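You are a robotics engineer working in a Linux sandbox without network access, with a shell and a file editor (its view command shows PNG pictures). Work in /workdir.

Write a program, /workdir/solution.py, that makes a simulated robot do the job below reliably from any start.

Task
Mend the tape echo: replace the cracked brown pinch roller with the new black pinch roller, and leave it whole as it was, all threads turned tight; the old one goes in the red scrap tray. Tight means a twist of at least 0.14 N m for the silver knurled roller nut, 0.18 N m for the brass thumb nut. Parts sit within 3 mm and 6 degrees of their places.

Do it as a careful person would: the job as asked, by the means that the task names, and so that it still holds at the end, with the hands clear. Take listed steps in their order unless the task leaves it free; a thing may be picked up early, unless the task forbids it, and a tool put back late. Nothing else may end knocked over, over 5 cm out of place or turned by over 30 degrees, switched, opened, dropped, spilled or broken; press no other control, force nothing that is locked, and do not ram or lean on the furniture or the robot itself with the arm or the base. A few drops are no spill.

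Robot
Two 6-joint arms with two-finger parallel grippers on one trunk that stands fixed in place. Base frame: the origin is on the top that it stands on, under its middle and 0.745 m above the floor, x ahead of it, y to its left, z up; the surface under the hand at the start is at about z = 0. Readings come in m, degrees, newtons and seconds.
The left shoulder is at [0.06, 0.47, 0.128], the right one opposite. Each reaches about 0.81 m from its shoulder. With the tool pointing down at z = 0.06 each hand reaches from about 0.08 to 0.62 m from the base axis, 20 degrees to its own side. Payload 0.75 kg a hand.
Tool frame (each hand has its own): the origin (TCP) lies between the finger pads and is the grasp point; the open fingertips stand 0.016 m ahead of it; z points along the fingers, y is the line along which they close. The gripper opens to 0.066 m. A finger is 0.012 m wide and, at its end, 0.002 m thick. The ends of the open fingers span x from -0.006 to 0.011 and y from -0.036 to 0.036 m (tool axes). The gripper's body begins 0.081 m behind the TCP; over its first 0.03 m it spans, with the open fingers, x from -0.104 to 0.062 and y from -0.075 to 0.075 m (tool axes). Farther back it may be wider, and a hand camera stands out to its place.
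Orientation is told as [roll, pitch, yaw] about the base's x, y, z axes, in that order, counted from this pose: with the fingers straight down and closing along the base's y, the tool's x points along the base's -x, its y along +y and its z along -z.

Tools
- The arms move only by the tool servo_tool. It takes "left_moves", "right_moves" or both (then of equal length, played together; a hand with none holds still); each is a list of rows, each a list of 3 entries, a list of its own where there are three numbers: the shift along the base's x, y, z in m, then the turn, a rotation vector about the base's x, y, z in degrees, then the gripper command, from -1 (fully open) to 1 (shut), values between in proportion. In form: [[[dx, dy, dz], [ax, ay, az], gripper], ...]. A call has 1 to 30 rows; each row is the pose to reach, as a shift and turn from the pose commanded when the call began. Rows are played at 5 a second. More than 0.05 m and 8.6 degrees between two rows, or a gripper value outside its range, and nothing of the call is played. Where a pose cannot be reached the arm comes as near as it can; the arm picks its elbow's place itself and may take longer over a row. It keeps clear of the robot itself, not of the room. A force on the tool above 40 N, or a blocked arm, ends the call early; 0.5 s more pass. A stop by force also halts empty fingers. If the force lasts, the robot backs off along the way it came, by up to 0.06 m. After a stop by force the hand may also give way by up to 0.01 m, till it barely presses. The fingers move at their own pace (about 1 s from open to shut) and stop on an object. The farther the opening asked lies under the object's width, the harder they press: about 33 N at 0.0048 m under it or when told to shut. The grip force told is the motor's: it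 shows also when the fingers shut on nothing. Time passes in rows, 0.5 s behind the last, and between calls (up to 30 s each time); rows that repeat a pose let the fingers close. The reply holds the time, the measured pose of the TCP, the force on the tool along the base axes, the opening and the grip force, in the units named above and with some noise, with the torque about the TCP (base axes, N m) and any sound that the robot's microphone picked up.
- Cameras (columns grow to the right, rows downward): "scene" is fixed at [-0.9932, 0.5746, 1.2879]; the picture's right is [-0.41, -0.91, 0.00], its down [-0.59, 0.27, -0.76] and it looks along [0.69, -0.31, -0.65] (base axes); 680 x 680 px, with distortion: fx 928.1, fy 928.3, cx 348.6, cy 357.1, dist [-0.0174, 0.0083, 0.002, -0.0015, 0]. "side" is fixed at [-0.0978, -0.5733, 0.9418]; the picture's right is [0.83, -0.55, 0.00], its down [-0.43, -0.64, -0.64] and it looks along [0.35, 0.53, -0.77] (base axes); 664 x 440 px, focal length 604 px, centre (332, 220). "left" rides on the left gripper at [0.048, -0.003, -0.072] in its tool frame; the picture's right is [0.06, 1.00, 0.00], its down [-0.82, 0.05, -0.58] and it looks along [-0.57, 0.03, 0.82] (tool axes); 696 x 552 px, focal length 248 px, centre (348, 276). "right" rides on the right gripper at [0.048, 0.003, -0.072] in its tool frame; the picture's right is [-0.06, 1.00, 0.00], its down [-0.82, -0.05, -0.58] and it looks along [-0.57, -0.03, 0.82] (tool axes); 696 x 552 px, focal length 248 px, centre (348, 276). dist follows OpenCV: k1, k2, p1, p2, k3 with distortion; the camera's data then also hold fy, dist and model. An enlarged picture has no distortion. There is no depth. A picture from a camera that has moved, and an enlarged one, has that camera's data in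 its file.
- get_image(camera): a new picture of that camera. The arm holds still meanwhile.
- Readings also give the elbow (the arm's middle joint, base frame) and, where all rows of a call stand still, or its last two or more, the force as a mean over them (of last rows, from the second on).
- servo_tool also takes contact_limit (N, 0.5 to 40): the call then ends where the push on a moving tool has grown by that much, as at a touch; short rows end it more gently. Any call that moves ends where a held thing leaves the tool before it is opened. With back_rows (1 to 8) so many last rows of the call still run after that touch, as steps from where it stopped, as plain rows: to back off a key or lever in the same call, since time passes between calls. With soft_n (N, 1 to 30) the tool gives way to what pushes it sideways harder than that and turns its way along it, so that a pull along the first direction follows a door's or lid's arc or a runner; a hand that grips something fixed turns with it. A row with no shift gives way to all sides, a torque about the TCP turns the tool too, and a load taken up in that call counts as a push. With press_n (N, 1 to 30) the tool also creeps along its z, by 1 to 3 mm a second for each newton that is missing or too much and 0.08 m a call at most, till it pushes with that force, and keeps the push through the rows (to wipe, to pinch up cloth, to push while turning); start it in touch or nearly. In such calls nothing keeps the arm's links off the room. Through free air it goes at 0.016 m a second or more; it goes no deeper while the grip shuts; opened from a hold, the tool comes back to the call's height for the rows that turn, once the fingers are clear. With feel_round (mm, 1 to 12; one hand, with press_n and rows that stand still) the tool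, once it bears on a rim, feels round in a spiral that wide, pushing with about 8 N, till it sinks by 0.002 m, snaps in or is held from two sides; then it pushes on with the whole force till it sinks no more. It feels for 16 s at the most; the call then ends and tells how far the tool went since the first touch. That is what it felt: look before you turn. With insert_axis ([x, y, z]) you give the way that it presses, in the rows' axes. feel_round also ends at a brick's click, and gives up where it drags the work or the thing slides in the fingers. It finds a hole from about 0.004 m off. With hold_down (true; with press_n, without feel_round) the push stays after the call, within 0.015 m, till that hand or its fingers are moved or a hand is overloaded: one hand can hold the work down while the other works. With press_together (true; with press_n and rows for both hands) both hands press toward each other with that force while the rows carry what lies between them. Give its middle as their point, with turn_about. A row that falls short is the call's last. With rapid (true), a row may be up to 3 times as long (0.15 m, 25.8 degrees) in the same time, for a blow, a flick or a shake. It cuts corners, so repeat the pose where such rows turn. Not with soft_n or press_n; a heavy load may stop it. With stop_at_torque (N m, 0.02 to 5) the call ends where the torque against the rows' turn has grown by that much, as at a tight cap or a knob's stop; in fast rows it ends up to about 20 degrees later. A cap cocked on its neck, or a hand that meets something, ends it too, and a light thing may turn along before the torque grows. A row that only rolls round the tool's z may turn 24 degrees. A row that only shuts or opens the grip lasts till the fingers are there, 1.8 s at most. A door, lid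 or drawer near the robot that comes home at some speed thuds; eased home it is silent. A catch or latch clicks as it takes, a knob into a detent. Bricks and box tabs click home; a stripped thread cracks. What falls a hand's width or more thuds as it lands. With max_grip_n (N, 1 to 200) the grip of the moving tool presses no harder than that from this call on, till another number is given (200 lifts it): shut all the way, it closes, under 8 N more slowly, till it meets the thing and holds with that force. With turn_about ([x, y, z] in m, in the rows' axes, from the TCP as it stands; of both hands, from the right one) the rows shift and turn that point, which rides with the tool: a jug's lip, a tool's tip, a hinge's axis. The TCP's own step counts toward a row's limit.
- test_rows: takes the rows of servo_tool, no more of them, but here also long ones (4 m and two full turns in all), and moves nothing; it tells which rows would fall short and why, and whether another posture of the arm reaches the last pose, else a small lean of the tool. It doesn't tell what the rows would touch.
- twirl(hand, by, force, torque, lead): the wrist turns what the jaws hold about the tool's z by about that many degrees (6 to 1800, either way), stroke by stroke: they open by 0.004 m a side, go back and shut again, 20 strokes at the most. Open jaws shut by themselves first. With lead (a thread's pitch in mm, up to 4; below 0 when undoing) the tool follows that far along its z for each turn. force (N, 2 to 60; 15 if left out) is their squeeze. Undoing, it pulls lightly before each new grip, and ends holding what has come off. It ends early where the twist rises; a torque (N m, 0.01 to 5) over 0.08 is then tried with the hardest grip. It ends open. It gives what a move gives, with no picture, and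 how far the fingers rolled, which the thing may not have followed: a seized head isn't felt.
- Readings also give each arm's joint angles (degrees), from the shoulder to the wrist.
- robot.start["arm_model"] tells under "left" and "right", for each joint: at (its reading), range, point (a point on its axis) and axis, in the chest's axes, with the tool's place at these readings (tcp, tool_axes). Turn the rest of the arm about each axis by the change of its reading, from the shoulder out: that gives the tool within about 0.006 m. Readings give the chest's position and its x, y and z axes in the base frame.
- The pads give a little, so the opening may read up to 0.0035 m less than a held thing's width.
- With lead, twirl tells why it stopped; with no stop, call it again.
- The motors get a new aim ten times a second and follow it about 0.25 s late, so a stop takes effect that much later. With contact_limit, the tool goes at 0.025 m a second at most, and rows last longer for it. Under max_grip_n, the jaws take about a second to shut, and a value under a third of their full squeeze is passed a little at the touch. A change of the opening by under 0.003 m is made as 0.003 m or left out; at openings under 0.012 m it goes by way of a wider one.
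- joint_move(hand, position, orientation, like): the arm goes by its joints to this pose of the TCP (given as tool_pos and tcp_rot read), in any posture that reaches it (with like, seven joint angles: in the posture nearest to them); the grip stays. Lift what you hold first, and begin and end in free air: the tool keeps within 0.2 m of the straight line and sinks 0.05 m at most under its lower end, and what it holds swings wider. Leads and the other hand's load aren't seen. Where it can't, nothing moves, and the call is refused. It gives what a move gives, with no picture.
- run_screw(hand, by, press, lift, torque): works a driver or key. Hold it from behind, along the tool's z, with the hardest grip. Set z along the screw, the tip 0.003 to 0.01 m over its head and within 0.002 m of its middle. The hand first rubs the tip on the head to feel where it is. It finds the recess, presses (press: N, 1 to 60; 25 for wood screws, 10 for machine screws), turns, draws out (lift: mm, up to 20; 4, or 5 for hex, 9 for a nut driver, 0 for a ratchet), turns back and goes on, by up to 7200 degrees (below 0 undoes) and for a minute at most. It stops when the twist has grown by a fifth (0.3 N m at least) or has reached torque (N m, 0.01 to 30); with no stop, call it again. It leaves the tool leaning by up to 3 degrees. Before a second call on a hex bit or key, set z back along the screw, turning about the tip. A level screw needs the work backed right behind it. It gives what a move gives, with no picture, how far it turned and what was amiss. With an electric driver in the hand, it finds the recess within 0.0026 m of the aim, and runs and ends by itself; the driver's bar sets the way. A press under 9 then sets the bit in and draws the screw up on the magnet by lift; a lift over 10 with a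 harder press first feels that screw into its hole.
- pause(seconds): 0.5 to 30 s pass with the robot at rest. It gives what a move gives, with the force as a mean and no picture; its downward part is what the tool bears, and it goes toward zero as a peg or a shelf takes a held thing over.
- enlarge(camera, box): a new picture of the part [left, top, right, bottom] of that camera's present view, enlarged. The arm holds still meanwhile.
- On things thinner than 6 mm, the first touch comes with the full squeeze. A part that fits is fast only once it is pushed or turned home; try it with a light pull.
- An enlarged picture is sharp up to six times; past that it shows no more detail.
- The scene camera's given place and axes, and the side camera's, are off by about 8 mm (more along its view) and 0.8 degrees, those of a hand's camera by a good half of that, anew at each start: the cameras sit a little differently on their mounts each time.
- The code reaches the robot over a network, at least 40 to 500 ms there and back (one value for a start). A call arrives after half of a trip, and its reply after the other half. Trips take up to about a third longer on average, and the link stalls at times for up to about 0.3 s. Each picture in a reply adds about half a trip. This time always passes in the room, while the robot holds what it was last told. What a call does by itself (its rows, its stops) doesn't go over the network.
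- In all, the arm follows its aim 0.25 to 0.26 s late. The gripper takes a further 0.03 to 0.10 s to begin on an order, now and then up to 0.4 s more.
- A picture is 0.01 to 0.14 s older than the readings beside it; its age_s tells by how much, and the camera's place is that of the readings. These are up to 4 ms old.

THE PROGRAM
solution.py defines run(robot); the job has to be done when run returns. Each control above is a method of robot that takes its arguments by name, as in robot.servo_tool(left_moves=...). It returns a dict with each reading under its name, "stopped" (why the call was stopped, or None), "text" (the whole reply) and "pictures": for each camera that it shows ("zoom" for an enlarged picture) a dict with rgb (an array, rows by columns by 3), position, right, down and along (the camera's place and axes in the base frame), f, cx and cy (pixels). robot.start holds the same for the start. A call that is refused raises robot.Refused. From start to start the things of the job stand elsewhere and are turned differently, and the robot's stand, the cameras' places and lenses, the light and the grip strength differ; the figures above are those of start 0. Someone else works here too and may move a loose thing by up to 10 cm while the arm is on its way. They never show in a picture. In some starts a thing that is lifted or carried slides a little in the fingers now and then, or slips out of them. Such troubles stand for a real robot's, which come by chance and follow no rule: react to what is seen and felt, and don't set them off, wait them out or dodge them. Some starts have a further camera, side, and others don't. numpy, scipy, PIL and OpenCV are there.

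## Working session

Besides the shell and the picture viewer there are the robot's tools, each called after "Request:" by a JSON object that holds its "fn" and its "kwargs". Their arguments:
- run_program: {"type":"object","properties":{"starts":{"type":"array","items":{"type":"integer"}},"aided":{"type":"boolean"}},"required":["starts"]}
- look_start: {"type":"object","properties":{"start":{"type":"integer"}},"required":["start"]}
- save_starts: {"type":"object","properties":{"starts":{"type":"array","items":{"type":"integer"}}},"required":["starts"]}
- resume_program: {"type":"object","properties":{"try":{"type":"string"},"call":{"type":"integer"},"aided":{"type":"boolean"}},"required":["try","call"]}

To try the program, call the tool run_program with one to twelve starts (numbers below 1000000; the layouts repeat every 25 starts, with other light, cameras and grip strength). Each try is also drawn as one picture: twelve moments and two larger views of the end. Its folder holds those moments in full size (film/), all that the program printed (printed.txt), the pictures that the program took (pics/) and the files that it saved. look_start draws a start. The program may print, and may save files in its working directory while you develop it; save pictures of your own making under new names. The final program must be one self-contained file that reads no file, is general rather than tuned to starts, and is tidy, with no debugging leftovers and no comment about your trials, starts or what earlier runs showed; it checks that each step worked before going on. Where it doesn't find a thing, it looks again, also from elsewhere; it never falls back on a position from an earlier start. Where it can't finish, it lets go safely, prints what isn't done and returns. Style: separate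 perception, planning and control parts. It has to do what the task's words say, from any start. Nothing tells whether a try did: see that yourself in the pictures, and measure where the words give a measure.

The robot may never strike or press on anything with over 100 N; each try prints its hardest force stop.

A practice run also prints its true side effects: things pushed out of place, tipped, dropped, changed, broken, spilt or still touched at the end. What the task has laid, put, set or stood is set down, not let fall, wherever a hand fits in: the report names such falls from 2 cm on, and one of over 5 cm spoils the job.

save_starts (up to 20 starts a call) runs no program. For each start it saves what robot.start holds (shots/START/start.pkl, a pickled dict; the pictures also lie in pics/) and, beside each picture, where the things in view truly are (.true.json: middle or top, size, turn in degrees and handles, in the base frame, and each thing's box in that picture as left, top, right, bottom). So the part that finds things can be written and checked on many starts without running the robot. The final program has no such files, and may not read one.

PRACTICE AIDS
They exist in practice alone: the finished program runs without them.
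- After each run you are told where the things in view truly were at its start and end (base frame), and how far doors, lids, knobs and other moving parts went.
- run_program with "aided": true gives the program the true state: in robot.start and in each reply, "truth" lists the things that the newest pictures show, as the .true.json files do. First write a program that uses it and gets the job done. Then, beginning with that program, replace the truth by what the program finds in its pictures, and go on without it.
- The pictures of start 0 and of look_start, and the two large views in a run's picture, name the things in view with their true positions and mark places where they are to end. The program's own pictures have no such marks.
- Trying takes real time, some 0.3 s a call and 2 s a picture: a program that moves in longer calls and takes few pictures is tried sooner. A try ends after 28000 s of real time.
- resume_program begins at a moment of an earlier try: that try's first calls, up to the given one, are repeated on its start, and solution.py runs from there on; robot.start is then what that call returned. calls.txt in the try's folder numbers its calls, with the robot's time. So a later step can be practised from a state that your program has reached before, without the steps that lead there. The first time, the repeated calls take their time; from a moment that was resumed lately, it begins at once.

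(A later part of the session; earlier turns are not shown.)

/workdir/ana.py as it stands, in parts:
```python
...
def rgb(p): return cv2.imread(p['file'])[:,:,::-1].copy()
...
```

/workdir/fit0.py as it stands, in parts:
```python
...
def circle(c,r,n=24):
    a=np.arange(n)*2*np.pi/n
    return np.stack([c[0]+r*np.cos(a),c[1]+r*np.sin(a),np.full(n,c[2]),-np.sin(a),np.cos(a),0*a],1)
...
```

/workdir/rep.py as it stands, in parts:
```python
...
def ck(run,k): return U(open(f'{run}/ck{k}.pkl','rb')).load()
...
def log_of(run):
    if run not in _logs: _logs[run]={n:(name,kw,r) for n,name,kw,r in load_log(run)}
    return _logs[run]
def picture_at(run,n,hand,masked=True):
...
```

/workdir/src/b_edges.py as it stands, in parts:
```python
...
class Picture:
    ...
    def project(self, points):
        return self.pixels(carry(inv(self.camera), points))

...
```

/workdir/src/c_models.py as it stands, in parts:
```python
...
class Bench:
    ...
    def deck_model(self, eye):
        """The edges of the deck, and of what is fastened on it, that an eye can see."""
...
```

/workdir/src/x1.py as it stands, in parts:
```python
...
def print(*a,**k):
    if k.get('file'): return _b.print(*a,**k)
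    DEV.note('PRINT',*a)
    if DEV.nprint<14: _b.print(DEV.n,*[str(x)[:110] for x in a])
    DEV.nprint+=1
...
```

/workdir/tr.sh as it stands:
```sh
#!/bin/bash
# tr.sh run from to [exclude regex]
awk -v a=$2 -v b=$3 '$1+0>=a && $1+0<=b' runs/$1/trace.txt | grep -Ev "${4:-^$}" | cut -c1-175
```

```bash
cd /workdir && python3 - <<'E'
from rep import *
L=log_of('runs/027_start10')
for n in (462,463):
    print(n,L[n][1]); print(L[n][2]['text'][:1500]); print()
L=log_of('runs/027_start13')
for n in (527,):
    print(n,L[n][1]); print(L[n][2]['text'][:1500]); print()
E
./tr.sh 027_start13 510 535
```

```text
462 {'right_moves': [[[-0.0014522149430908904, -0.0010939553728012696, -0.010717798920014898], [-0.7989519749532473, 0.9812470414504824, 0.11432395368465254], 1.0], [[-0.001360545999009699, -0.0009889664600143955, -0.012718933848153424], [-0.6793817988974107, 0.8876929748099955, 0.17377746872699182], 1.0], [[-0.001360545999009699, -0.0009889664600143955, -0.012718933848153424], [-0.6793817988974101, 0.8876929748099955, 0.1737774687269912], 1.0], [[-0.001360545999009699, -0.0009889664600143955, -0.012718933848153424], [-0.6793817988974101, 0.8876929748099955, 0.1737774687269912], 1.0], [[1.2926238575183824e-05, 9.875692435806771e-05, -0.005122810908435804], [0.01194705806829541, 0.016362624610252872, 0.049694828114139784], 1.0]]}
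clock: 835.8
left_tool_pos: [0.2811, 0.4141, 0.2966]
left_tcp_rot: [-1.6, 1.4, -0.1]
left_ft_force: [0.9, -0.1, 0.7]
left_moment: [0.02, 0.03, -0.01]
left_gripper_width: 0.0441
left_grasp_force: 0.1
left_joint angles: [12.6, -22.6, 0.0, 99.5, 1.9, 104.2, 12.9]
left_elbow: [0.001, 0.483, 0.4281]
right_tool_pos: [0.3423, -0.2539, 0.1047]
right_tcp_rot: [-2.8, 2.6, 43.5]
right_ft_force: [-2.3, -1.8, 5.7]
right_moment: [0.01, 0.07, -0.03]
right_gripper_width: 0.0203
right_grasp_force: 22.1
right_joint angles: [39.1, 5.4, 0.0, 107.5, -3.2, 69.5, -3.4]
right_elbow: [0.128, -0.415, 0.421]
right joints allow a turn about the tool's z of: [170.0, -170.0]
chest position: [-0.0001, -0.0001, 0.128]
chest axes: [[1.0, 0.0, 0.0001], [0.0, 1.0, -0.0001], [-0.0001, 0.0001, 1.0]]

463 {'right_moves': [[[0.0, 0.0, 0.0], [0.0, 0.0, 0.0], -0.039393939393939315]]}
clock: 836.5
left_tool_pos: [0.2811, 0.4141, 0.2966]
left_tcp_rot: [-1.6, 1.4, -0.1]
left_ft_force: [0.1, 0.9, 0.6]
left_mean force: [1.52, -2.58, 1.31]
left_moment: [0.0, 0.0, 0.01]
left_gripper_width: 0.0441
left_grasp_force: 0.0
left_joint angles: [12.6, -22.6, 0.0, 99.5, 1.9, 104.2, 12.9]
left_elbow: [0.001, 0.483, 0.4281]
right_tool_pos: [0.342, -0.2536, 0.1075]
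right_tcp_rot: [-2.8, 2.2, 43.7]
right_ft_force: [-1.2, -0.9, 0.1]
right_mean force: [-214.78, -139.2, 321.6]
right_moment: [0.04, -0.1, 0.02]
right_gripper_width: 0.0207
right_grasp_force: 23.2
right_joint angles: [39.2, 4.9, 0.0, 107.6, -3.2, 69.5, -3.4]
right_elbow: [0.1259, -0.4159, 0.4221]
right joints allow a turn about the tool's z of: [170.0, -170.0]
chest position: [-0.0001, -0.0001, 0.128]
chest axes: [[1.0, 0.0, 0.0], [0.0, 1.0, 0.0], [0.0, 0.0, 1.0]]
stops so far: 1, the hardest at 100 N
stopped in row 1 (right hand): the force on the tool passed its limit at 100 N (the readings are from after the stop); the commanded pose is now the measured one

527 {'right_moves': [[[0.0, 0.0, 0.0], [0.0, 0.0, 0.0], 1.0], [[0.0, 0.0, 0.0], [0.0, 0.0, 0.0], 1.0], [[0.0, 0.0, 0.0], [0.0, 0.0, 0.0], 1.0], [[0.0, 0.0, 0.0], [0.0, 0.0, 0.0], 1.0], [[0.0, 0.0, 0.0], [0.0, 0.0, 0.0], 1.0], [[0.0, 0.0, 0.0], [0.0, 0.0, 0.0], 1.0], [[0.0, 0.0, 0.0], [0.0, 0.0, 0.0], 1.0], [[0.0, 0.0, 0.0], [0.0, 0.0, 0.0], 1.0], [[0.0, 0.0, 0.0], [0.0, 0.0, 0.0], 1.0], [[0.0, 0.0, 0.0], [0.0, 0.0, 0.0], 1.0], [[0.0, 0.0, 0.0], [0.0, 0.0, 0.0], 1.0], [[0.0, 0.0, 0.0], [0.0, 0.0, 0.0], 1.0], [[0.0, 0.0, 0.0], [0.0, 0.0, 0.0], 1.0], [[0.0, 0.0, 0.0], [0.0, 0.0, 0.0], 1.0], [[0.0, 0.0, 0.0], [0.0, 0.0, 0.0], 1.0]], 'press_n': 28}
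clock: 934.6
left_tool_pos: [0.2798, 0.4183, 0.302]
left_tcp_rot: [-0.9, -0.7, 2.4]
left_ft_force: [-0.1, 0.1, -0.6]
left_mean force: [-0.16, -0.15, 0.17]
left_moment: [-0.01, -0.04, 0.0]
left_gripper_width: 0.0437
left_grasp_force: 0.1
left_joint angles: [12.6, -24.0, 0.0, 99.5, 0.7, 103.7, 15.1]
left_elbow: [-0.006, 0.485, 0.4261]
right_tool_pos: [0.2764, -0.1577, 0.1133]
right_tcp_rot: [1.3, 16.8, -103.1]
right_ft_force: [-1.7, -3.0, 5.3]
right_mean force: [-4.72, -8.58, 13.34]
right_moment: [0.16, 0.03, -0.02]
right_gripper_width: 0.0468
right_grasp_force: 33.2
right_joint angles: [52.2, -1.4, 0.0, 116.0, 7.6, 49.7, 151.4]
right_elbow: [0.092, -0.4289, 0.429]
right joints allow a turn about the tool's z of: [20.0, -320.0]
chest position: [-0.0, -0.0001, 0.1279]
chest axes: [[1.0, 0.0, 0.0001], [0.0, 1.0, 0.0], [-0.0001, 0.0, 1.0]]
stops so far: 1, the hardest at 43 N
stopped in row 6 (right hand): the force on the tool passed its limit at 43 N (the readings are from after the stop); the commanded pose is now the measured one

510 913s   travel 4 (-0.1 -0.3 129.9 y-90 l17.0) miss 1.2
511 913s   fit_in head cover [0.0 -0.0 0.1 0.0 0.3 -0.0] m61 s1.00 d0.1
511 913s   see_load held (-12.1 -0.2 40.5 y-90 l17.0)
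511 913s   fit_in deck [-0.4 0.4 0.5 -0.0 0.1 0.0] m138 s0.99 d0.3
513 917s   nudge [0.4 -0.4 0.3 0.0 0.0 -0.2] r (-0.5 0.2 121.5 y-90 l16.9) F[1, 1, -1] Mz-0.08 w46.8 g33
514 918s   nudge [0.4 -0.4 0.2 0.0 0.0 -0.2] r (-0.5 0.2 121.6 y-90 l16.9) F[1, 0, -1] Mz-0.03 w46.8 g33
515 919s   nudge [-0.5 0.2 0.1 0.3 0.3 -0.3] r (0.2 -0.2 121.7 y-90 l16.8) F[1, 1, -1] Mz-0.03 w46.8 g33
516 921s   nudge [-0.6 0.1 0.0 0.2 0.3 0.0] r (0.2 -0.2 121.8 y-90 l16.8) F[1, 2, -1] Mz0.03 w46.8 g33
516 921s   settle 5 [-0.6 0.1 0.0 0.2 0.3 0.0]
517 921s   fit_in head cover [-0.0 -0.0 0.1 0.0 -0.1 -0.0] m60 s0.98 d0.1
517 921s   see_load held (-12.1 -0.1 40.5 y-90 l17.0)
517 921s   fit_in deck [0.3 -0.7 -0.3 0.1 0.2 0.1] m135 s0.97 d0.5
518 923s   nudge [1.0 1.0 0.0 0.5 0.3 0.1] r (-1.3 -0.8 121.7 y-90 l16.5) F[-1, -1, -2] Mz0.01 w46.8 g33
519 924s   nudge [-0.1 -0.5 -0.6 0.2 0.5 0.1] r (-0.3 0.4 122.3 y-90 l16.8) F[1, 1, -1] Mz0.03 w46.8 g33
520 926s   nudge [0.3 0.9 -0.4 0.5 0.5 0.0] r (-0.7 -0.7 122.1 y-90 l16.5) F[-1, 0, -2] Mz0.01 w46.8 g33
521 927s   nudge [-0.7 -1.1 -1.1 0.0 0.7 0.1] r (0.1 0.9 122.8 y-90 l17.0) F[1, 3, 0] Mz0.03 w46.8 g33
522 928s   nudge [-0.0 -0.2 -0.1 0.3 0.6 0.1] r (-0.5 0.3 121.8 y-90 l16.7) F[2, 0, -1] Mz0.04 w46.8 g33
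522 928s   settle 5 [-0.0 -0.2 -0.1 0.3 0.6 0.1]
523 928s   fit_in head cover [-0.0 -0.0 0.0 0.0 -0.1 -0.0] m60 s0.98 d0.1
523 928s   see_load held (-12.1 -0.1 40.4 y-90 l17.0)
523 928s   fit_in deck [0.1 -0.1 -0.1 -0.0 0.0 0.0] m136 s0.98 d0.5
523 928s   line_up 17 load (0.0 0.4 79.7 y-0 l0.7)
524 930s   nudge [0.3 -0.3 0.4 0.4 -0.3 0.0] r (-0.7 1.0 118.6 y-90 l16.3) F[0, 0, -2] Mz0.02 w46.8 g33
525 932s   nudge [0.3 -0.2 -0.1 0.8 -0.4 -0.0] r (-0.6 1.2 115.7 y-90 l15.9) F[1, 0, -1] Mz-0.01 w46.8 g33
526 933s   nudge [-0.1 0.1 -0.6 1.1 -0.4 -0.1] r (-0.2 1.0 113.8 y-90 l15.6) F[-1, 1, -2] Mz0.00 w46.8 g33
526 933s   advance 3 of 7.7 left -0.4 r (-0.2 1.0 113.8 y-90 l15.6) F[-1, 1, -2] Mz0.00 w46.8 g33
526 933s   lower_to 72.0: load (0.1 0.2 71.6 y0 l1.4)
526 933s   lower_to 72.5: load (0.1 0.2 71.6 y0 l1.4)
527 935s  <servo_tool> STOP stopped in row 6 (right hand): the force on the tool passed its limit at 43 N (the readings are from after the stop); the commanded pose is now the
527 935s  press r (-0.1 2.0 112.3 y-90 l16.4) F[-2, -3, 5] Mz-0.02 w46.8 g33
528 936s  grip r (0.1 1.8 112.3 y-90 l16.4) F[0, 0, 1] Mz-0.01 w60.8 g0
530 938s  fit_in deck [-0.3 0.9 -0.1 -0.1 -0.1 -0.1] m329 s0.97 d0.2
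530 938s  fit_in head cover [0.1 -2.4 0.6 0.8 0.5 -0.3] m71 s0.96 d0.3
530 938s  _note head cover (0.0 0.0 70.0 y-0 l0.0)
531 939s  grip r (-0.6 -10.6 170.0 y-90 l18.0) F[0, 1, 1] Mz-0.01 w60.8 g0
531 939s  CHECKPOINT 14
531 939s  ===== 14 fit the lid
531 939s  >reach_for lid
533 945s   travel 2 (71.2 -462.1 118.3 y-45 l14.0) miss 3.0
534 945s   fit_in lid [0.6 -0.1 3.9 -0.3 -0.5 0.1] m126 s0.99 d0.2
534 945s   _note lid (59.6 -450.6 -0.3 y-45 l0.0)
535 947s   settle 1 [-0.0 -0.1 0.5 0.0 -0.2 -0.1]
```

```bash
cd /workdir && ./tr.sh 027_start5 296 380 "nudge|settle"; ls runs/027_start5 | head -30
```

```text
296 595s   advance 4 of 13.5 left 0.7 r (41.6 27.4 89.8 y75 l0.7) F[-1, -2, -1] Mz0.01 w20.1 g21
296 595s   lower_to 69.5: load (42.3 28.3 70.2 y75 l0.7)
297 596s   grip r (41.4 27.1 89.8 y75 l0.6) F[-1, -2, 1] Mz0.00 w34.2 g0
299 598s   fit_in deck [-0.1 -1.3 -0.0 0.0 -0.1 -0.0] m274 s1.00 d0.3
299 598s   fit_in spacer [1.4 0.7 -0.1 0.7 0.3 0.0] m80 s1.00 d0.6
299 598s   _note spacer (41.9 29.9 70.0 y75 l0.0)
300 600s  grip r (41.8 29.8 139.4 y75 l0.3) F[2, 4, 1] Mz-0.07 w34.2 g0
300 600s  CHECKPOINT 9
300 600s  ===== 9 put the old roller in the scrap tray
300 600s  >reach_for old roller
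301 602s   travel 1 (0.0 -24.0 142.0 y90 l0.0) miss 2.7
302 602s   fit_in deck [0.2 -0.6 0.1 0.1 -0.1 0.1] m349 s0.98 d0.2
302 602s   fit_in old roller [0.0 0.0 0.2 -0.3 1.4 0.0] m83 s0.85 d0.5
302 602s   _note old roller (0.0 -24.0 74.0 y0 l0.0)
305 606s   fit_in deck [0.1 0.1 0.0 0.1 0.0 -0.0] m305 s0.95 d0.1
305 606s   fit_in old roller [-0.1 -0.1 0.2 -0.5 0.4 -0.0] m90 s0.90 d0.3
305 606s   _note old roller (-0.0 -24.1 74.0 y0 l0.0)
307 610s   advance 2 of 16.7 left -2.2 r (0.2 -26.4 89.8 y90 l0.3) F[1, 0, -1] Mz-0.02 w44.1 g0
311 616s  grip r (0.4 -23.8 93.3 y91 l0.3) F[-3, -3, 0] Mz-0.02 w29.6 g22
311 616s  >put (-30.0 113.0 70.0 y-0 l0.0)
313 623s   travel 2 (-29.6 113.2 109.3 y91 l0.3) miss 1.7
314 623s   fit_in old roller [0.5 0.3 0.0 -0.5 0.1 -0.0] m83 s0.99 d0.1
314 623s   see_load held (-0.1 -0.1 19.3 y-0 l0.0)
314 623s   fit_in deck [-0.1 -0.5 -0.9 -0.2 -0.1 -0.1] m142 s0.97 d0.2
316 625s   fit_in old roller [-0.1 -0.0 0.0 -0.3 1.2 -0.0] m83 s0.99 d0.1
316 625s   see_load held (-0.0 -0.1 19.3 y-0 l0.0)
316 625s   fit_in deck [0.3 -0.2 0.5 0.1 0.0 -0.0] m131 s0.94 d0.2
316 625s   line_up 5 load (-30.4 112.9 78.3 y91 l0.4)
319 631s   advance 3 of 8.8 left 0.1 r (-30.4 114.2 88.9 y91 l0.1) F[0, 4, 4] Mz0.00 w29.6 g22
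319 631s   lower_to 69.5: load (-30.3 114.2 69.6 y91 l0.1)
320 632s   grip r (-30.0 113.9 88.9 y91 l0.1) F[1, 3, 0] Mz-0.01 w43.7 g0
322 635s   fit_in deck [-0.5 0.3 -0.4 -0.1 -0.1 0.1] m169 s0.99 d0.3
322 635s   fit_in old roller [-0.3 -0.1 -0.1 -0.3 0.6 -0.0] m99 s1.00 d0.5
322 635s   _note old roller (-30.2 114.0 70.0 y91 l0.0)
324 641s  travel 2 (36.6 -340.9 299.1 y-0 l0.2) miss 3.7
324 641s  >reach_for old roller
325 645s   travel 1 (-30.2 114.0 138.0 y-69 l0.0) miss 1.8
326 645s   fit_in deck [4.1 -6.2 1.6 -1.4 0.4 -0.1] m136 s0.42 d0.5
326 645s   fit_in deck [18.3 -7.6 -8.7 15.8 2.8 -0.1] m198 s0.54 d0.4
326 645s   fit_in old roller [-2.2 -1.9 4.2 1.1 1.9 -0.0] m44 s0.45 d0.7
326 645s   fit_in old roller [-17.2 -7.8 -38.2 3.9 -17.9 -0.0] m102 s0.96 d0.9
326 645s  PRINT Setback: the old roller is not where it was
327 649s  >search old roller
328 651s   travel 1 (-15.4 81.8 222.7 y-73 l8.5) miss 2.4
329 651s   fit_in deck [4.3 -0.3 -4.1 -0.6 -0.8 0.7] m184 s0.47 d1.0
329 651s   fit_in deck [-0.7 6.6 -33.9 -7.8 -2.0 2.2] m190 s0.47 d1.3
330 651s   fit_in old roller [16.3 -15.0 -32.7 -4.8 -18.3 0.0] m99 s0.96 d0.6
331 651s   fit_in old roller [-1.1 1.5 1.9 -4.6 -1.1 -0.0] m36 s0.38 d1.5
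332 651s   fit_in old roller [7.3 -11.9 2.8 -2.4 -2.1 0.0] m33 s0.34 d1.5
333 651s   fit_in old roller [1.6 5.3 -2.4 42.1 33.2 0.0] m46 s0.43 d1.3
334 659s   travel 1 (1.6 129.7 222.7 y19 l8.5) miss 1.8
335 659s   fit_in deck [5.3 -2.0 -3.6 -0.2 -0.2 0.3] m183 s0.48 d0.8
335 659s   fit_in deck [-1.7 -9.5 4.0 2.1 -3.4 -0.5] m184 s0.49 d0.9
336 659s   fit_in old roller [12.1 8.1 -27.1 37.1 -9.3 -0.0] m65 s0.63 d0.9
337 659s   fit_in old roller [0.2 0.1 1.8 -53.0 -21.7 0.0] m33 s0.31 d0.9
338 659s   fit_in old roller [-0.0 -4.9 4.3 20.9 23.7 -0.0] m51 s0.47 d0.7
339 659s   fit_in old roller [22.1 -2.8 12.5 -17.4 -6.5 0.0] m33 s0.31 d0.8
341 672s   travel 2 (-62.8 100.2 222.7 y-164 l8.5) miss 2.2
342 672s   fit_in deck [4.1 -1.9 1.7 1.1 -0.9 -0.3] m182 s0.42 d0.8
342 672s   fit_in deck [-11.2 -5.1 -8.9 1.0 -6.9 -0.8] m200 s0.46 d1.0
343 672s   fit_in old roller [-21.0 -4.0 -35.5 17.8 34.6 0.0] m98 s0.96 d0.6
344 672s   fit_in old roller [-5.0 -1.9 -0.6 -10.8 -14.9 -0.0] m33 s0.35 d1.0
345 672s   fit_in old roller [-6.1 -6.0 -15.4 -13.6 -36.0 0.0] m30 s0.28 d1.2
346 672s   fit_in old roller [1.4 1.1 1.9 26.7 -1.8 0.0] m36 s0.36 d1.4
348 683s   travel 2 (61.5 101.5 257.7 y-3 l21.7) miss 2.7
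349 683s   fit_in deck [-0.2 -0.7 -4.0 -0.2 -0.5 1.0] m160 s0.40 d1.5
349 683s   fit_in deck [2.4 -24.2 -53.0 3.5 -0.0 0.5] m270 s0.56 d1.2
350 683s   fit_in old roller [11.9 3.4 -37.4 18.0 -27.0 -0.0] m92 s0.93 d0.6
351 683s   fit_in old roller [-3.1 -9.8 -11.3 -11.8 22.4 -0.0] m39 s0.36 d1.2
352 683s   fit_in old roller [-4.8 -8.6 -11.6 -23.9 13.0 0.0] m46 s0.46 d0.8
353 683s   fit_in old roller [0.5 1.2 3.5 16.4 17.7 0.0] m35 s0.34 d1.6
354 690s   travel 1 (-34.3 163.6 281.4 y-4 l24.5) miss 2.0
355 690s   fit_in deck [2.1 -0.9 -6.0 1.4 -1.1 -1.6] m106 s0.57 d2.2
355 690s   fit_in deck [-1.0 -20.3 -42.0 6.9 -1.4 -0.1] m147 s0.63 d2.5
356 690s   fit_in old roller [-8.8 -17.9 -31.0 -3.4 24.6 -0.0] m81 s0.96 d1.3
357 690s   fit_in old roller [-0.7 6.9 2.6 -37.9 1.6 -0.0] m57 s0.53 d1.7
358 690s   fit_in old roller [2.4 -1.5 -5.5 -15.4 -14.0 0.0] m37 s0.42 d2.0
359 690s   fit_in old roller [6.6 -3.1 8.1 -1.0 23.8 -0.0] m51 s0.47 d1.6
360 696s   travel 1 (50.6 236.2 299.2 y-4 l24.5) miss 1.3
362 696s   fit_in old roller [-17.5 -24.2 -24.4 -4.1 25.3 -0.0] m99 s0.93 d0.7
363 696s   fit_in old roller [-2.5 -9.0 -4.2 -8.9 19.5 -0.0] m36 s0.34 d1.1
364 696s   fit_in old roller [-0.4 -3.7 -1.8 -17.6 12.9 0.0] m32 s0.34 d1.4
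365 696s   fit_in old roller [-1.3 -3.5 5.6 3.3 -9.2 0.0] m31 s0.35 d1.4
366 701s   travel 1 (186.3 172.1 272.9 y-2 l15.5) miss 2.9
368 701s   fit_in old roller [2.7 -2.1 4.0 5.8 15.2 0.0] m37 s0.41 d1.0
369 701s   fit_in old roller [-5.1 -5.6 -5.0 19.1 21.6 0.0] m44 s0.42 d0.9
370 701s   fit_in old roller [-9.8 -1.7 5.9 -25.7 8.6 -0.0] m43 s0.40 d0.8
371 701s   fit_in old roller [-8.9 -8.4 0.1 -4.1 23.0 -0.0] m37 s0.34 d1.0
372 707s   travel 1 (155.5 307.9 315.7 y-4 l24.5) miss 4.2
374 707s   fit_in old roller [1.9 0.2 3.2 -1.7 -1.9 -0.0] m39 s0.41 d1.5
375 707s   fit_in old roller [1.0 1.7 -3.6 -17.5 24.6 0.0] m55 s0.51 d1.5
376 707s   fit_in old roller [-2.3 4.7 -1.0 -53.1 3.2 0.0] m41 s0.38 d1.0
377 707s   fit_in old roller [2.1 1.9 -6.5 48.7 -15.1 0.0] m76 s0.70 d2.0
377 707s   _note old roller (32.0 275.3 12.4 y50 l79.8)
377 707s  >reach_for old roller
377 707s  PRINT Setback: the left hand has no way to take the old roller
378 713s  >reach_for old roller
378 713s  PRINT Setback: the left hand has no way to take the old roller
379 715s  >reach_for old roller
379 715s  PRINT Setback: the left hand has no way to take the old roller
380 717s  >reach_for old roller
380 717s  PRINT Setback: the left hand has no way to take the old roller
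380 717s  PRINT NOT DONE put the old roller in the scrap tray
calls.txt
ck1.pkl
ck2.pkl
ck3.pkl
ck4.pkl
ck5.pkl
ck6.pkl
ck7.pkl
ck8.pkl
ck9.pkl
film
film.png
log.pkl
pics
printed.txt
solution.py
trace.txt
```

```bash
cd /workdir && ./tr.sh 027_start5 1 75 "nudge|settle"; for s in 7 8 10 11 13 15 17 19 25; do grep -E "calibrate|find_mount" runs/027_start$s/trace.txt | cut -c1-140; done
```

```text
3 3s  find_mount [-0.1 -3.3 0.2 0.7 -0.1 -0.3]
6 6s  find_mount [3.1 -0.1 -6.4 -0.0 0.1 0.2]
8 9s  fit_in deck [-3.8 4.6 -1.8 -2.2 2.6 1.9] m252 s0.94 d0.2
8 9s  fit_in deck [-0.0 -9.2 6.2 6.0 0.5 2.0] m133 s0.52 d0.3
8 9s  fit_in deck [-3.8 28.6 -1.8 -2.1 2.6 1.9] m251 s0.94 d0.2
8 9s  fit_in deck [-0.0 -28.6 13.9 6.6 -3.2 2.8] m232 s0.74 d0.2
8 9s  fit_in deck [1.7 9.5 -3.0 6.1 6.3 4.4] m197 s0.67 d0.8
8 9s  fit_in deck [-0.5 7.4 3.5 -2.4 -5.1 2.2] m159 s0.63 d0.4
9 9s  fit_in deck [0.4 0.0 -0.6 -0.1 -0.0 -0.0] m256 s0.96 d0.6
11 16s  fit_in deck [-0.2 0.5 0.8 -0.4 -0.0 -0.1] m219 s0.97 d0.3
13 22s  fit_in deck [1.5 0.9 -0.3 0.1 0.0 -0.1] m178 s1.00 d0.2
16 30s  fit_in deck [-0.2 -0.7 0.8 -0.0 -0.4 0.0] m226 s0.98 d0.2
18 36s  fit_in deck [0.0 0.2 -0.1 0.3 0.1 0.0] m256 s0.98 d0.2
18 36s  calibrate [0.1 -0.3 0.1 -0.6 -3.3 0.7] [2.7 -0.2 -6.4 -0.0 0.1 0.2] (261.8 -107.5 0.4 y0 l0.3)
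19 38s  grip r (-9.6 -20.6 191.1 y-150 l0.2) F[1, 1, 0] Mz-0.04 w66.1 g0
19 38s  CHECKPOINT 1
19 38s  ===== 1 find the new roller
21 47s  travel 2 (-21.7 -61.1 289.9 y-0 l14.4) miss 1.0
23 47s  fit_in new roller [-1.6 -1.2 6.6 31.5 0.1 0.0] m102 s0.95 d0.8
23 47s  _note new roller (5.5 -283.4 11.2 y-0 l0.0)
24 51s  travel 1 (96.7 -291.9 290.7 y-0 l14.4) miss 1.3
26 54s  travel 1 (35.5 -471.5 291.6 y-0 l14.4) miss 1.5
28 55s  grip r (34.4 -470.4 292.2 y-1 l14.4) F[-1, 1, 0] Mz-0.01 w66.1 g0
28 55s  CHECKPOINT 2
28 55s  ===== 2 find the scrap tray
29 57s  travel 1 (36.4 -341.4 301.0 y-0 l0.3) miss 1.5
31 62s  fit_in deck [-5.1 -1.4 -3.8 1.1 0.6 -0.6] m172 s0.84 d0.3
31 62s  fit_in deck [-3.0 -9.1 14.0 -1.6 -1.2 -0.6] m138 s0.74 d0.4
31 62s  fit_in deck [-6.2 -1.1 -23.2 -8.6 -3.4 2.8] m156 s0.64 d0.6
31 62s  fit_in deck [1.1 -6.4 -11.7 0.4 5.8 -0.5] m213 s0.66 d0.3
31 62s  fit_in deck [-7.4 -2.5 -1.2 -10.4 -0.3 3.3] m138 s0.59 d0.4
31 62s  fit_in deck [1.2 24.4 -6.4 -1.5 8.7 -0.7] m157 s0.77 d0.3
32 62s  fit_in deck [0.0 -0.2 -0.3 0.1 0.1 -0.0] m171 s0.83 d0.6
34 71s  fit_in deck [3.0 -1.4 1.7 -0.4 0.9 0.1] m198 s0.85 d0.4
37 80s  fit_in deck [5.6 1.1 -6.7 0.6 -0.9 1.6] m107 s0.86 d1.4
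37 80s  calibrate [-0.2 0.4 -0.8 1.7 -1.6 -1.9] [-0.8 -2.2 0.2 0.7 -0.1 -0.3] (257.9 -106.2 -1.5 y2 l0.5)
39 88s  travel 2 (34.2 322.4 294.5 y-2 l14.3) miss 2.9
40 88s  fit_in scrap tray [0.6 -0.3 -1.8 -13.2 -10.1 6.8] m78 s0.76 d0.9
40 88s  _note scrap tray (-29.5 237.6 0.0 y-24 l0.0)
41 91s  travel 1 (61.5 101.5 257.7 y-3 l21.7) miss 1.7
43 92s  grip r (36.4 -342.8 302.9 y-1 l0.4) F[-1, -1, 0] Mz-0.01 w66.1 g0
43 92s  CHECKPOINT 3
43 92s  ===== 3 take off the left brass thumb nut
44 96s  travel 1 (64.1 424.5 366.2 y-4 l17.1) miss 4.9
44 96s  >unscrew left brass thumb nut
44 96s   >reach_for left brass thumb nut
45 100s    travel 1 (0.0 76.0 193.0 y-90 l0.0) miss 2.9
46 100s    fit_in deck [0.0 -0.1 -0.6 -0.2 0.3 0.1] m177 s0.99 d0.3
46 100s    fit_in left brass thumb nut [-0.0 0.6 0.5 -1.5 0.5 -0.0] m63 s0.83 d0.6
46 100s    _note left brass thumb nut (-0.0 76.6 125.0 y0 l0.0)
50 106s    fit_in deck [0.4 0.2 0.2 0.0 -0.0 -0.0] m166 s0.98 d0.2
50 106s    fit_in left brass thumb nut [0.1 -0.3 -0.6 -2.0 1.1 0.0] m74 s0.91 d0.4
50 106s    _note left brass thumb nut (0.1 76.3 125.0 y0 l0.0)
53 112s    advance 3 of 14.1 left 0.8 r (0.2 76.9 143.8 y-90 l0.6) F[-1, -1, -1] Mz-0.03 w39.9 g0
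54 113s   grip r (0.1 78.3 143.5 y-90 l0.3) F[0, 1, 0] Mz0.01 w25.8 g33
55 116s   roll q6 -164.1 lead -0.9 r (1.6 77.3 143.9 y-132 l0.6) F[-1, -1, -9] Mz-0.03 w25.8 g33
55 116s   stroke 0.884 False
56 121s   roll q6 164.5 lead 0.5 r (0.8 77.3 145.2 y-100 l0.5) F[-1, -4, -2] Mz-0.02 w34.6 g0
57 121s   fit_in deck [0.2 0.0 -0.2 0.0 -0.0 0.3] m149 s0.94 d0.2
59 124s   grip r (-0.0 76.7 144.5 y-101 l0.9) F[-2, -3, -1] Mz0.02 w25.8 g33
60 128s   roll q6 -164.2 lead -0.8 r (0.5 76.4 145.2 y-132 l0.9) F[-2, -4, -8] Mz0.02 w25.8 g33
60 128s   stroke 0.914 False
61 133s   roll q6 164.1 lead 0.9 r (0.2 76.6 145.2 y-100 l0.9) F[1, 1, 1] Mz0.01 w34.6 g0
62 133s   fit_in deck [0.2 -0.2 0.1 -0.1 -0.0 0.1] m148 s0.94 d0.2
63 135s   grip r (-0.1 76.7 145.2 y-101 l0.8) F[0, 2, 1] Mz0.01 w26.2 g18
64 138s   roll q6 -164.1 lead -0.9 r (0.5 76.7 145.9 y-132 l0.8) F[-1, -2, 0] Mz-0.03 w25.8 g19
64 138s   stroke 0.914 False
65 142s   roll q6 164.4 lead 0.6 r (0.4 76.7 146.4 y-101 l0.8) F[1, 2, 0] Mz0.01 w35.0 g0
66 142s   fit_in deck [0.0 -0.1 0.0 0.0 -0.0 -0.0] m147 s0.92 d0.2
69 147s   grip r (-0.2 76.8 146.3 y-101 l0.8) F[1, 2, 1] Mz-0.03 w26.2 g18
70 151s   roll q6 -164.4 lead -0.6 r (0.3 76.7 147.3 y-132 l1.0) F[-2, -3, 0] Mz-0.03 w25.8 g17
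70 151s   stroke 0.913 False
71 155s   roll q6 164.1 lead 0.9 r (0.9 76.8 147.6 y-100 l0.9) F[1, 2, 1] Mz-0.04 w35.0 g0
72 155s   fit_in deck [-0.2 0.3 0.1 0.1 0.1 0.2] m153 s0.96 d0.2
74 158s   grip r (0.0 75.9 147.4 y-101 l1.1) F[0, 0, 0] Mz-0.01 w26.6 g19
75 162s   roll q6 -164.1 lead -0.9 r (0.2 76.1 148.1 y-132 l1.1) F[0, 2, -1] Mz-0.01 w25.8 g17
75 162s   stroke 0.913 False
3 2s  find_mount [-1.4 1.9 1.2 -0.3 0.2 0.2]
6 6s  find_mount [2.4 -6.6 -3.6 0.0 0.0 0.2]
18 35s  calibrate [-0.1 -0.0 -0.0 -0.2 1.2 -3.0] [2.0 -6.6 -3.6 0.0 0.0 0.2] (289.5 -135.3 0.4 y37 l0.2)
41 81s  calibrate [0.1 -0.2 -0.1 -2.6 1.0 -2.2] [-1.7 1.9 1.2 -0.3 0.2 0.2] (280.6 -140.4 0.2 y37 l0.1)
3 2s  find_mount [-1.0 -4.7 7.0 0.2 0.1 0.3]
6 5s  find_mount [-0.3 2.5 -8.7 -0.2 0.0 0.3]
18 34s  calibrate [-0.2 -0.2 0.0 0.8 1.2 -2.7] [-0.6 2.4 -8.7 -0.2 0.0 0.3] (219.5 -119.7 0.6 y22 l0.6)
40 81s  calibrate [-0.1 -0.2 0.2 1.5 -1.8 1.8] [-1.6 -5.1 7.0 0.2 0.1 0.3] (237.3 -122.6 0.7 y23 l0.2)
11 12s  find_mount [-0.4 -3.0 8.9 -0.2 -0.1 0.3]
14 17s  find_mount [-0.8 2.8 -6.6 -0.0 0.2 0.4]
26 47s  calibrate [-0.1 -0.5 0.2 3.3 -0.6 1.3] [-1.0 2.7 -6.6 -0.0 0.2 0.4] (342.9 -222.1 0.3 y-19 l0.2)
53 97s  calibrate [-0.2 -0.7 -0.2 1.7 0.1 0.4] [0.5 -1.8 8.9 -0.2 -0.1 0.3] (355.3 -225.6 -1.1 y-20 l0.2)
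3 2s  find_mount [-1.7 3.7 -0.7 0.3 -0.1 -0.7]
6 6s  find_mount [2.3 -2.8 -2.8 -0.1 0.3 0.2]
18 35s  calibrate [-0.0 -0.0 0.2 -0.4 -1.6 -1.6] [1.7 -2.8 -2.8 -0.1 0.3 0.2] (315.5 -166.1 0.3 y24 l0.2)
37 78s  calibrate [0.0 -0.2 0.1 -0.7 0.2 -0.7] [-2.3 3.7 -0.7 0.3 -0.1 -0.7] (308.8 -167.2 0.9 y23 l0.2)
3 2s  find_mount [-6.1 1.7 2.6 0.1 0.0 -0.2]
6 7s  find_mount [-6.5 4.4 1.0 -0.3 -0.2 0.2]
18 35s  calibrate [-0.1 -0.2 0.2 0.9 0.7 -1.7] [-6.9 4.4 1.0 -0.3 -0.2 0.2] (273.9 -159.7 0.3 y-13 l0.4)
37 77s  calibrate [0.0 -0.0 0.1 0.5 0.6 2.7] [-6.7 1.6 2.6 0.1 0.0 -0.2] (276.4 -160.5 0.4 y-12 l0.2)
3 4s  find_mount [-0.1 -1.9 -6.9 -0.0 -0.1 -0.1]
6 8s  find_mount [3.8 0.5 1.1 -0.0 0.4 0.6]
18 40s  calibrate [0.2 -0.0 -0.0 -1.8 -0.1 1.6] [3.4 0.6 1.1 -0.0 0.4 0.6] (280.3 -70.6 -0.0 y17 l0.1)
37 87s  calibrate [0.1 0.0 -0.2 -1.9 -1.4 -0.2] [-1.4 -1.8 -6.9 -0.0 -0.1 -0.1] (280.0 -68.7 0.1 y17 l0.2)
3 3s  find_mount [0.5 -0.6 -1.0 -0.2 -0.1 0.5]
6 8s  find_mount [-2.7 3.8 0.7 0.3 0.0 0.2]
18 41s  calibrate [-0.2 -0.2 -0.1 2.7 1.2 -1.6] [-3.3 3.7 0.7 0.3 0.0 0.2] (204.0 -167.1 0.0 y4 l0.0)
38 85s  calibrate [-0.1 0.2 0.3 2.0 0.4 1.1] [0.8 -0.3 -1.0 -0.2 -0.1 0.5] (212.1 -167.5 0.0 y3 l0.4)
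3 4s  find_mount [5.2 -5.1 -9.6 -0.2 -0.1 -0.2]
6 7s  find_mount [-1.9 -1.7 1.1 -0.1 0.3 -0.0]
18 35s  calibrate [-0.2 -0.1 0.1 0.1 0.8 -4.1] [-2.4 -1.6 1.1 -0.1 0.3 -0.0] (279.9 -90.4 0.2 y-1 l0.4)
39 82s  calibrate [-0.0 -0.0 0.1 -0.1 0.0 0.1] [4.6 -5.1 -9.6 -0.2 -0.1 -0.2] (282.8 -91.1 1.5 y-0 l0.3)
3 3s  find_mount [1.0 -0.4 5.4 0.7 0.1 -0.8]
6 8s  find_mount [-2.6 2.0 1.5 -0.1 0.1 -0.1]
18 36s  calibrate [-0.2 0.1 0.0 2.8 3.5 -0.4] [-3.2 1.8 1.5 -0.1 0.1 -0.1] (186.5 -22.3 -0.3 y-14 l0.6)
37 78s  calibrate [0.1 -0.3 0.5 0.6 -0.4 3.3] [0.6 -0.4 5.4 0.7 0.1 -0.8] (207.8 -25.9 1.1 y-15 l0.3)
```

```bash
cd /workdir && cat > t62.py <<'E'
from rep import *
run='runs/027_start5'
job=ck(run,9)[1]; h=job.left.hand
ims=[]
for n in (31,37,40,326,329,335):
    p=picture_at(run,n,h,False)
    im=p.rgb[:,:,::-1].copy()
    e=job.bench.deck_model(p.camera[:3,3])
    for q in p.project(e[:,:3]): cv2.circle(im,tuple(np.round(q).astype(int)),1,(0,255,0),-1)
    cv2.putText(im,str(n),(5,20),0,.7,(0,255,255),2); ims.append(im)
cv2.imwrite('v1.png',np.vstack([np.hstack(ims[i:i+3]) for i in range(0,len(ims),3)]))
E
python3 t62.py; ./tr.sh 027_start5 38 43
```

```text
39 88s  travel 2 (34.2 322.4 294.5 y-2 l14.3) miss 2.9
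40 88s  fit_in scrap tray [0.6 -0.3 -1.8 -13.2 -10.1 6.8] m78 s0.76 d0.9
40 88s  _note scrap tray (-29.5 237.6 0.0 y-24 l0.0)
41 91s  travel 1 (61.5 101.5 257.7 y-3 l21.7) miss 1.7
43 92s  grip r (36.4 -342.8 302.9 y-1 l0.4) F[-1, -1, 0] Mz-0.01 w66.1 g0
43 92s  CHECKPOINT 3
43 92s  ===== 3 take off the left brass thumb nut
```

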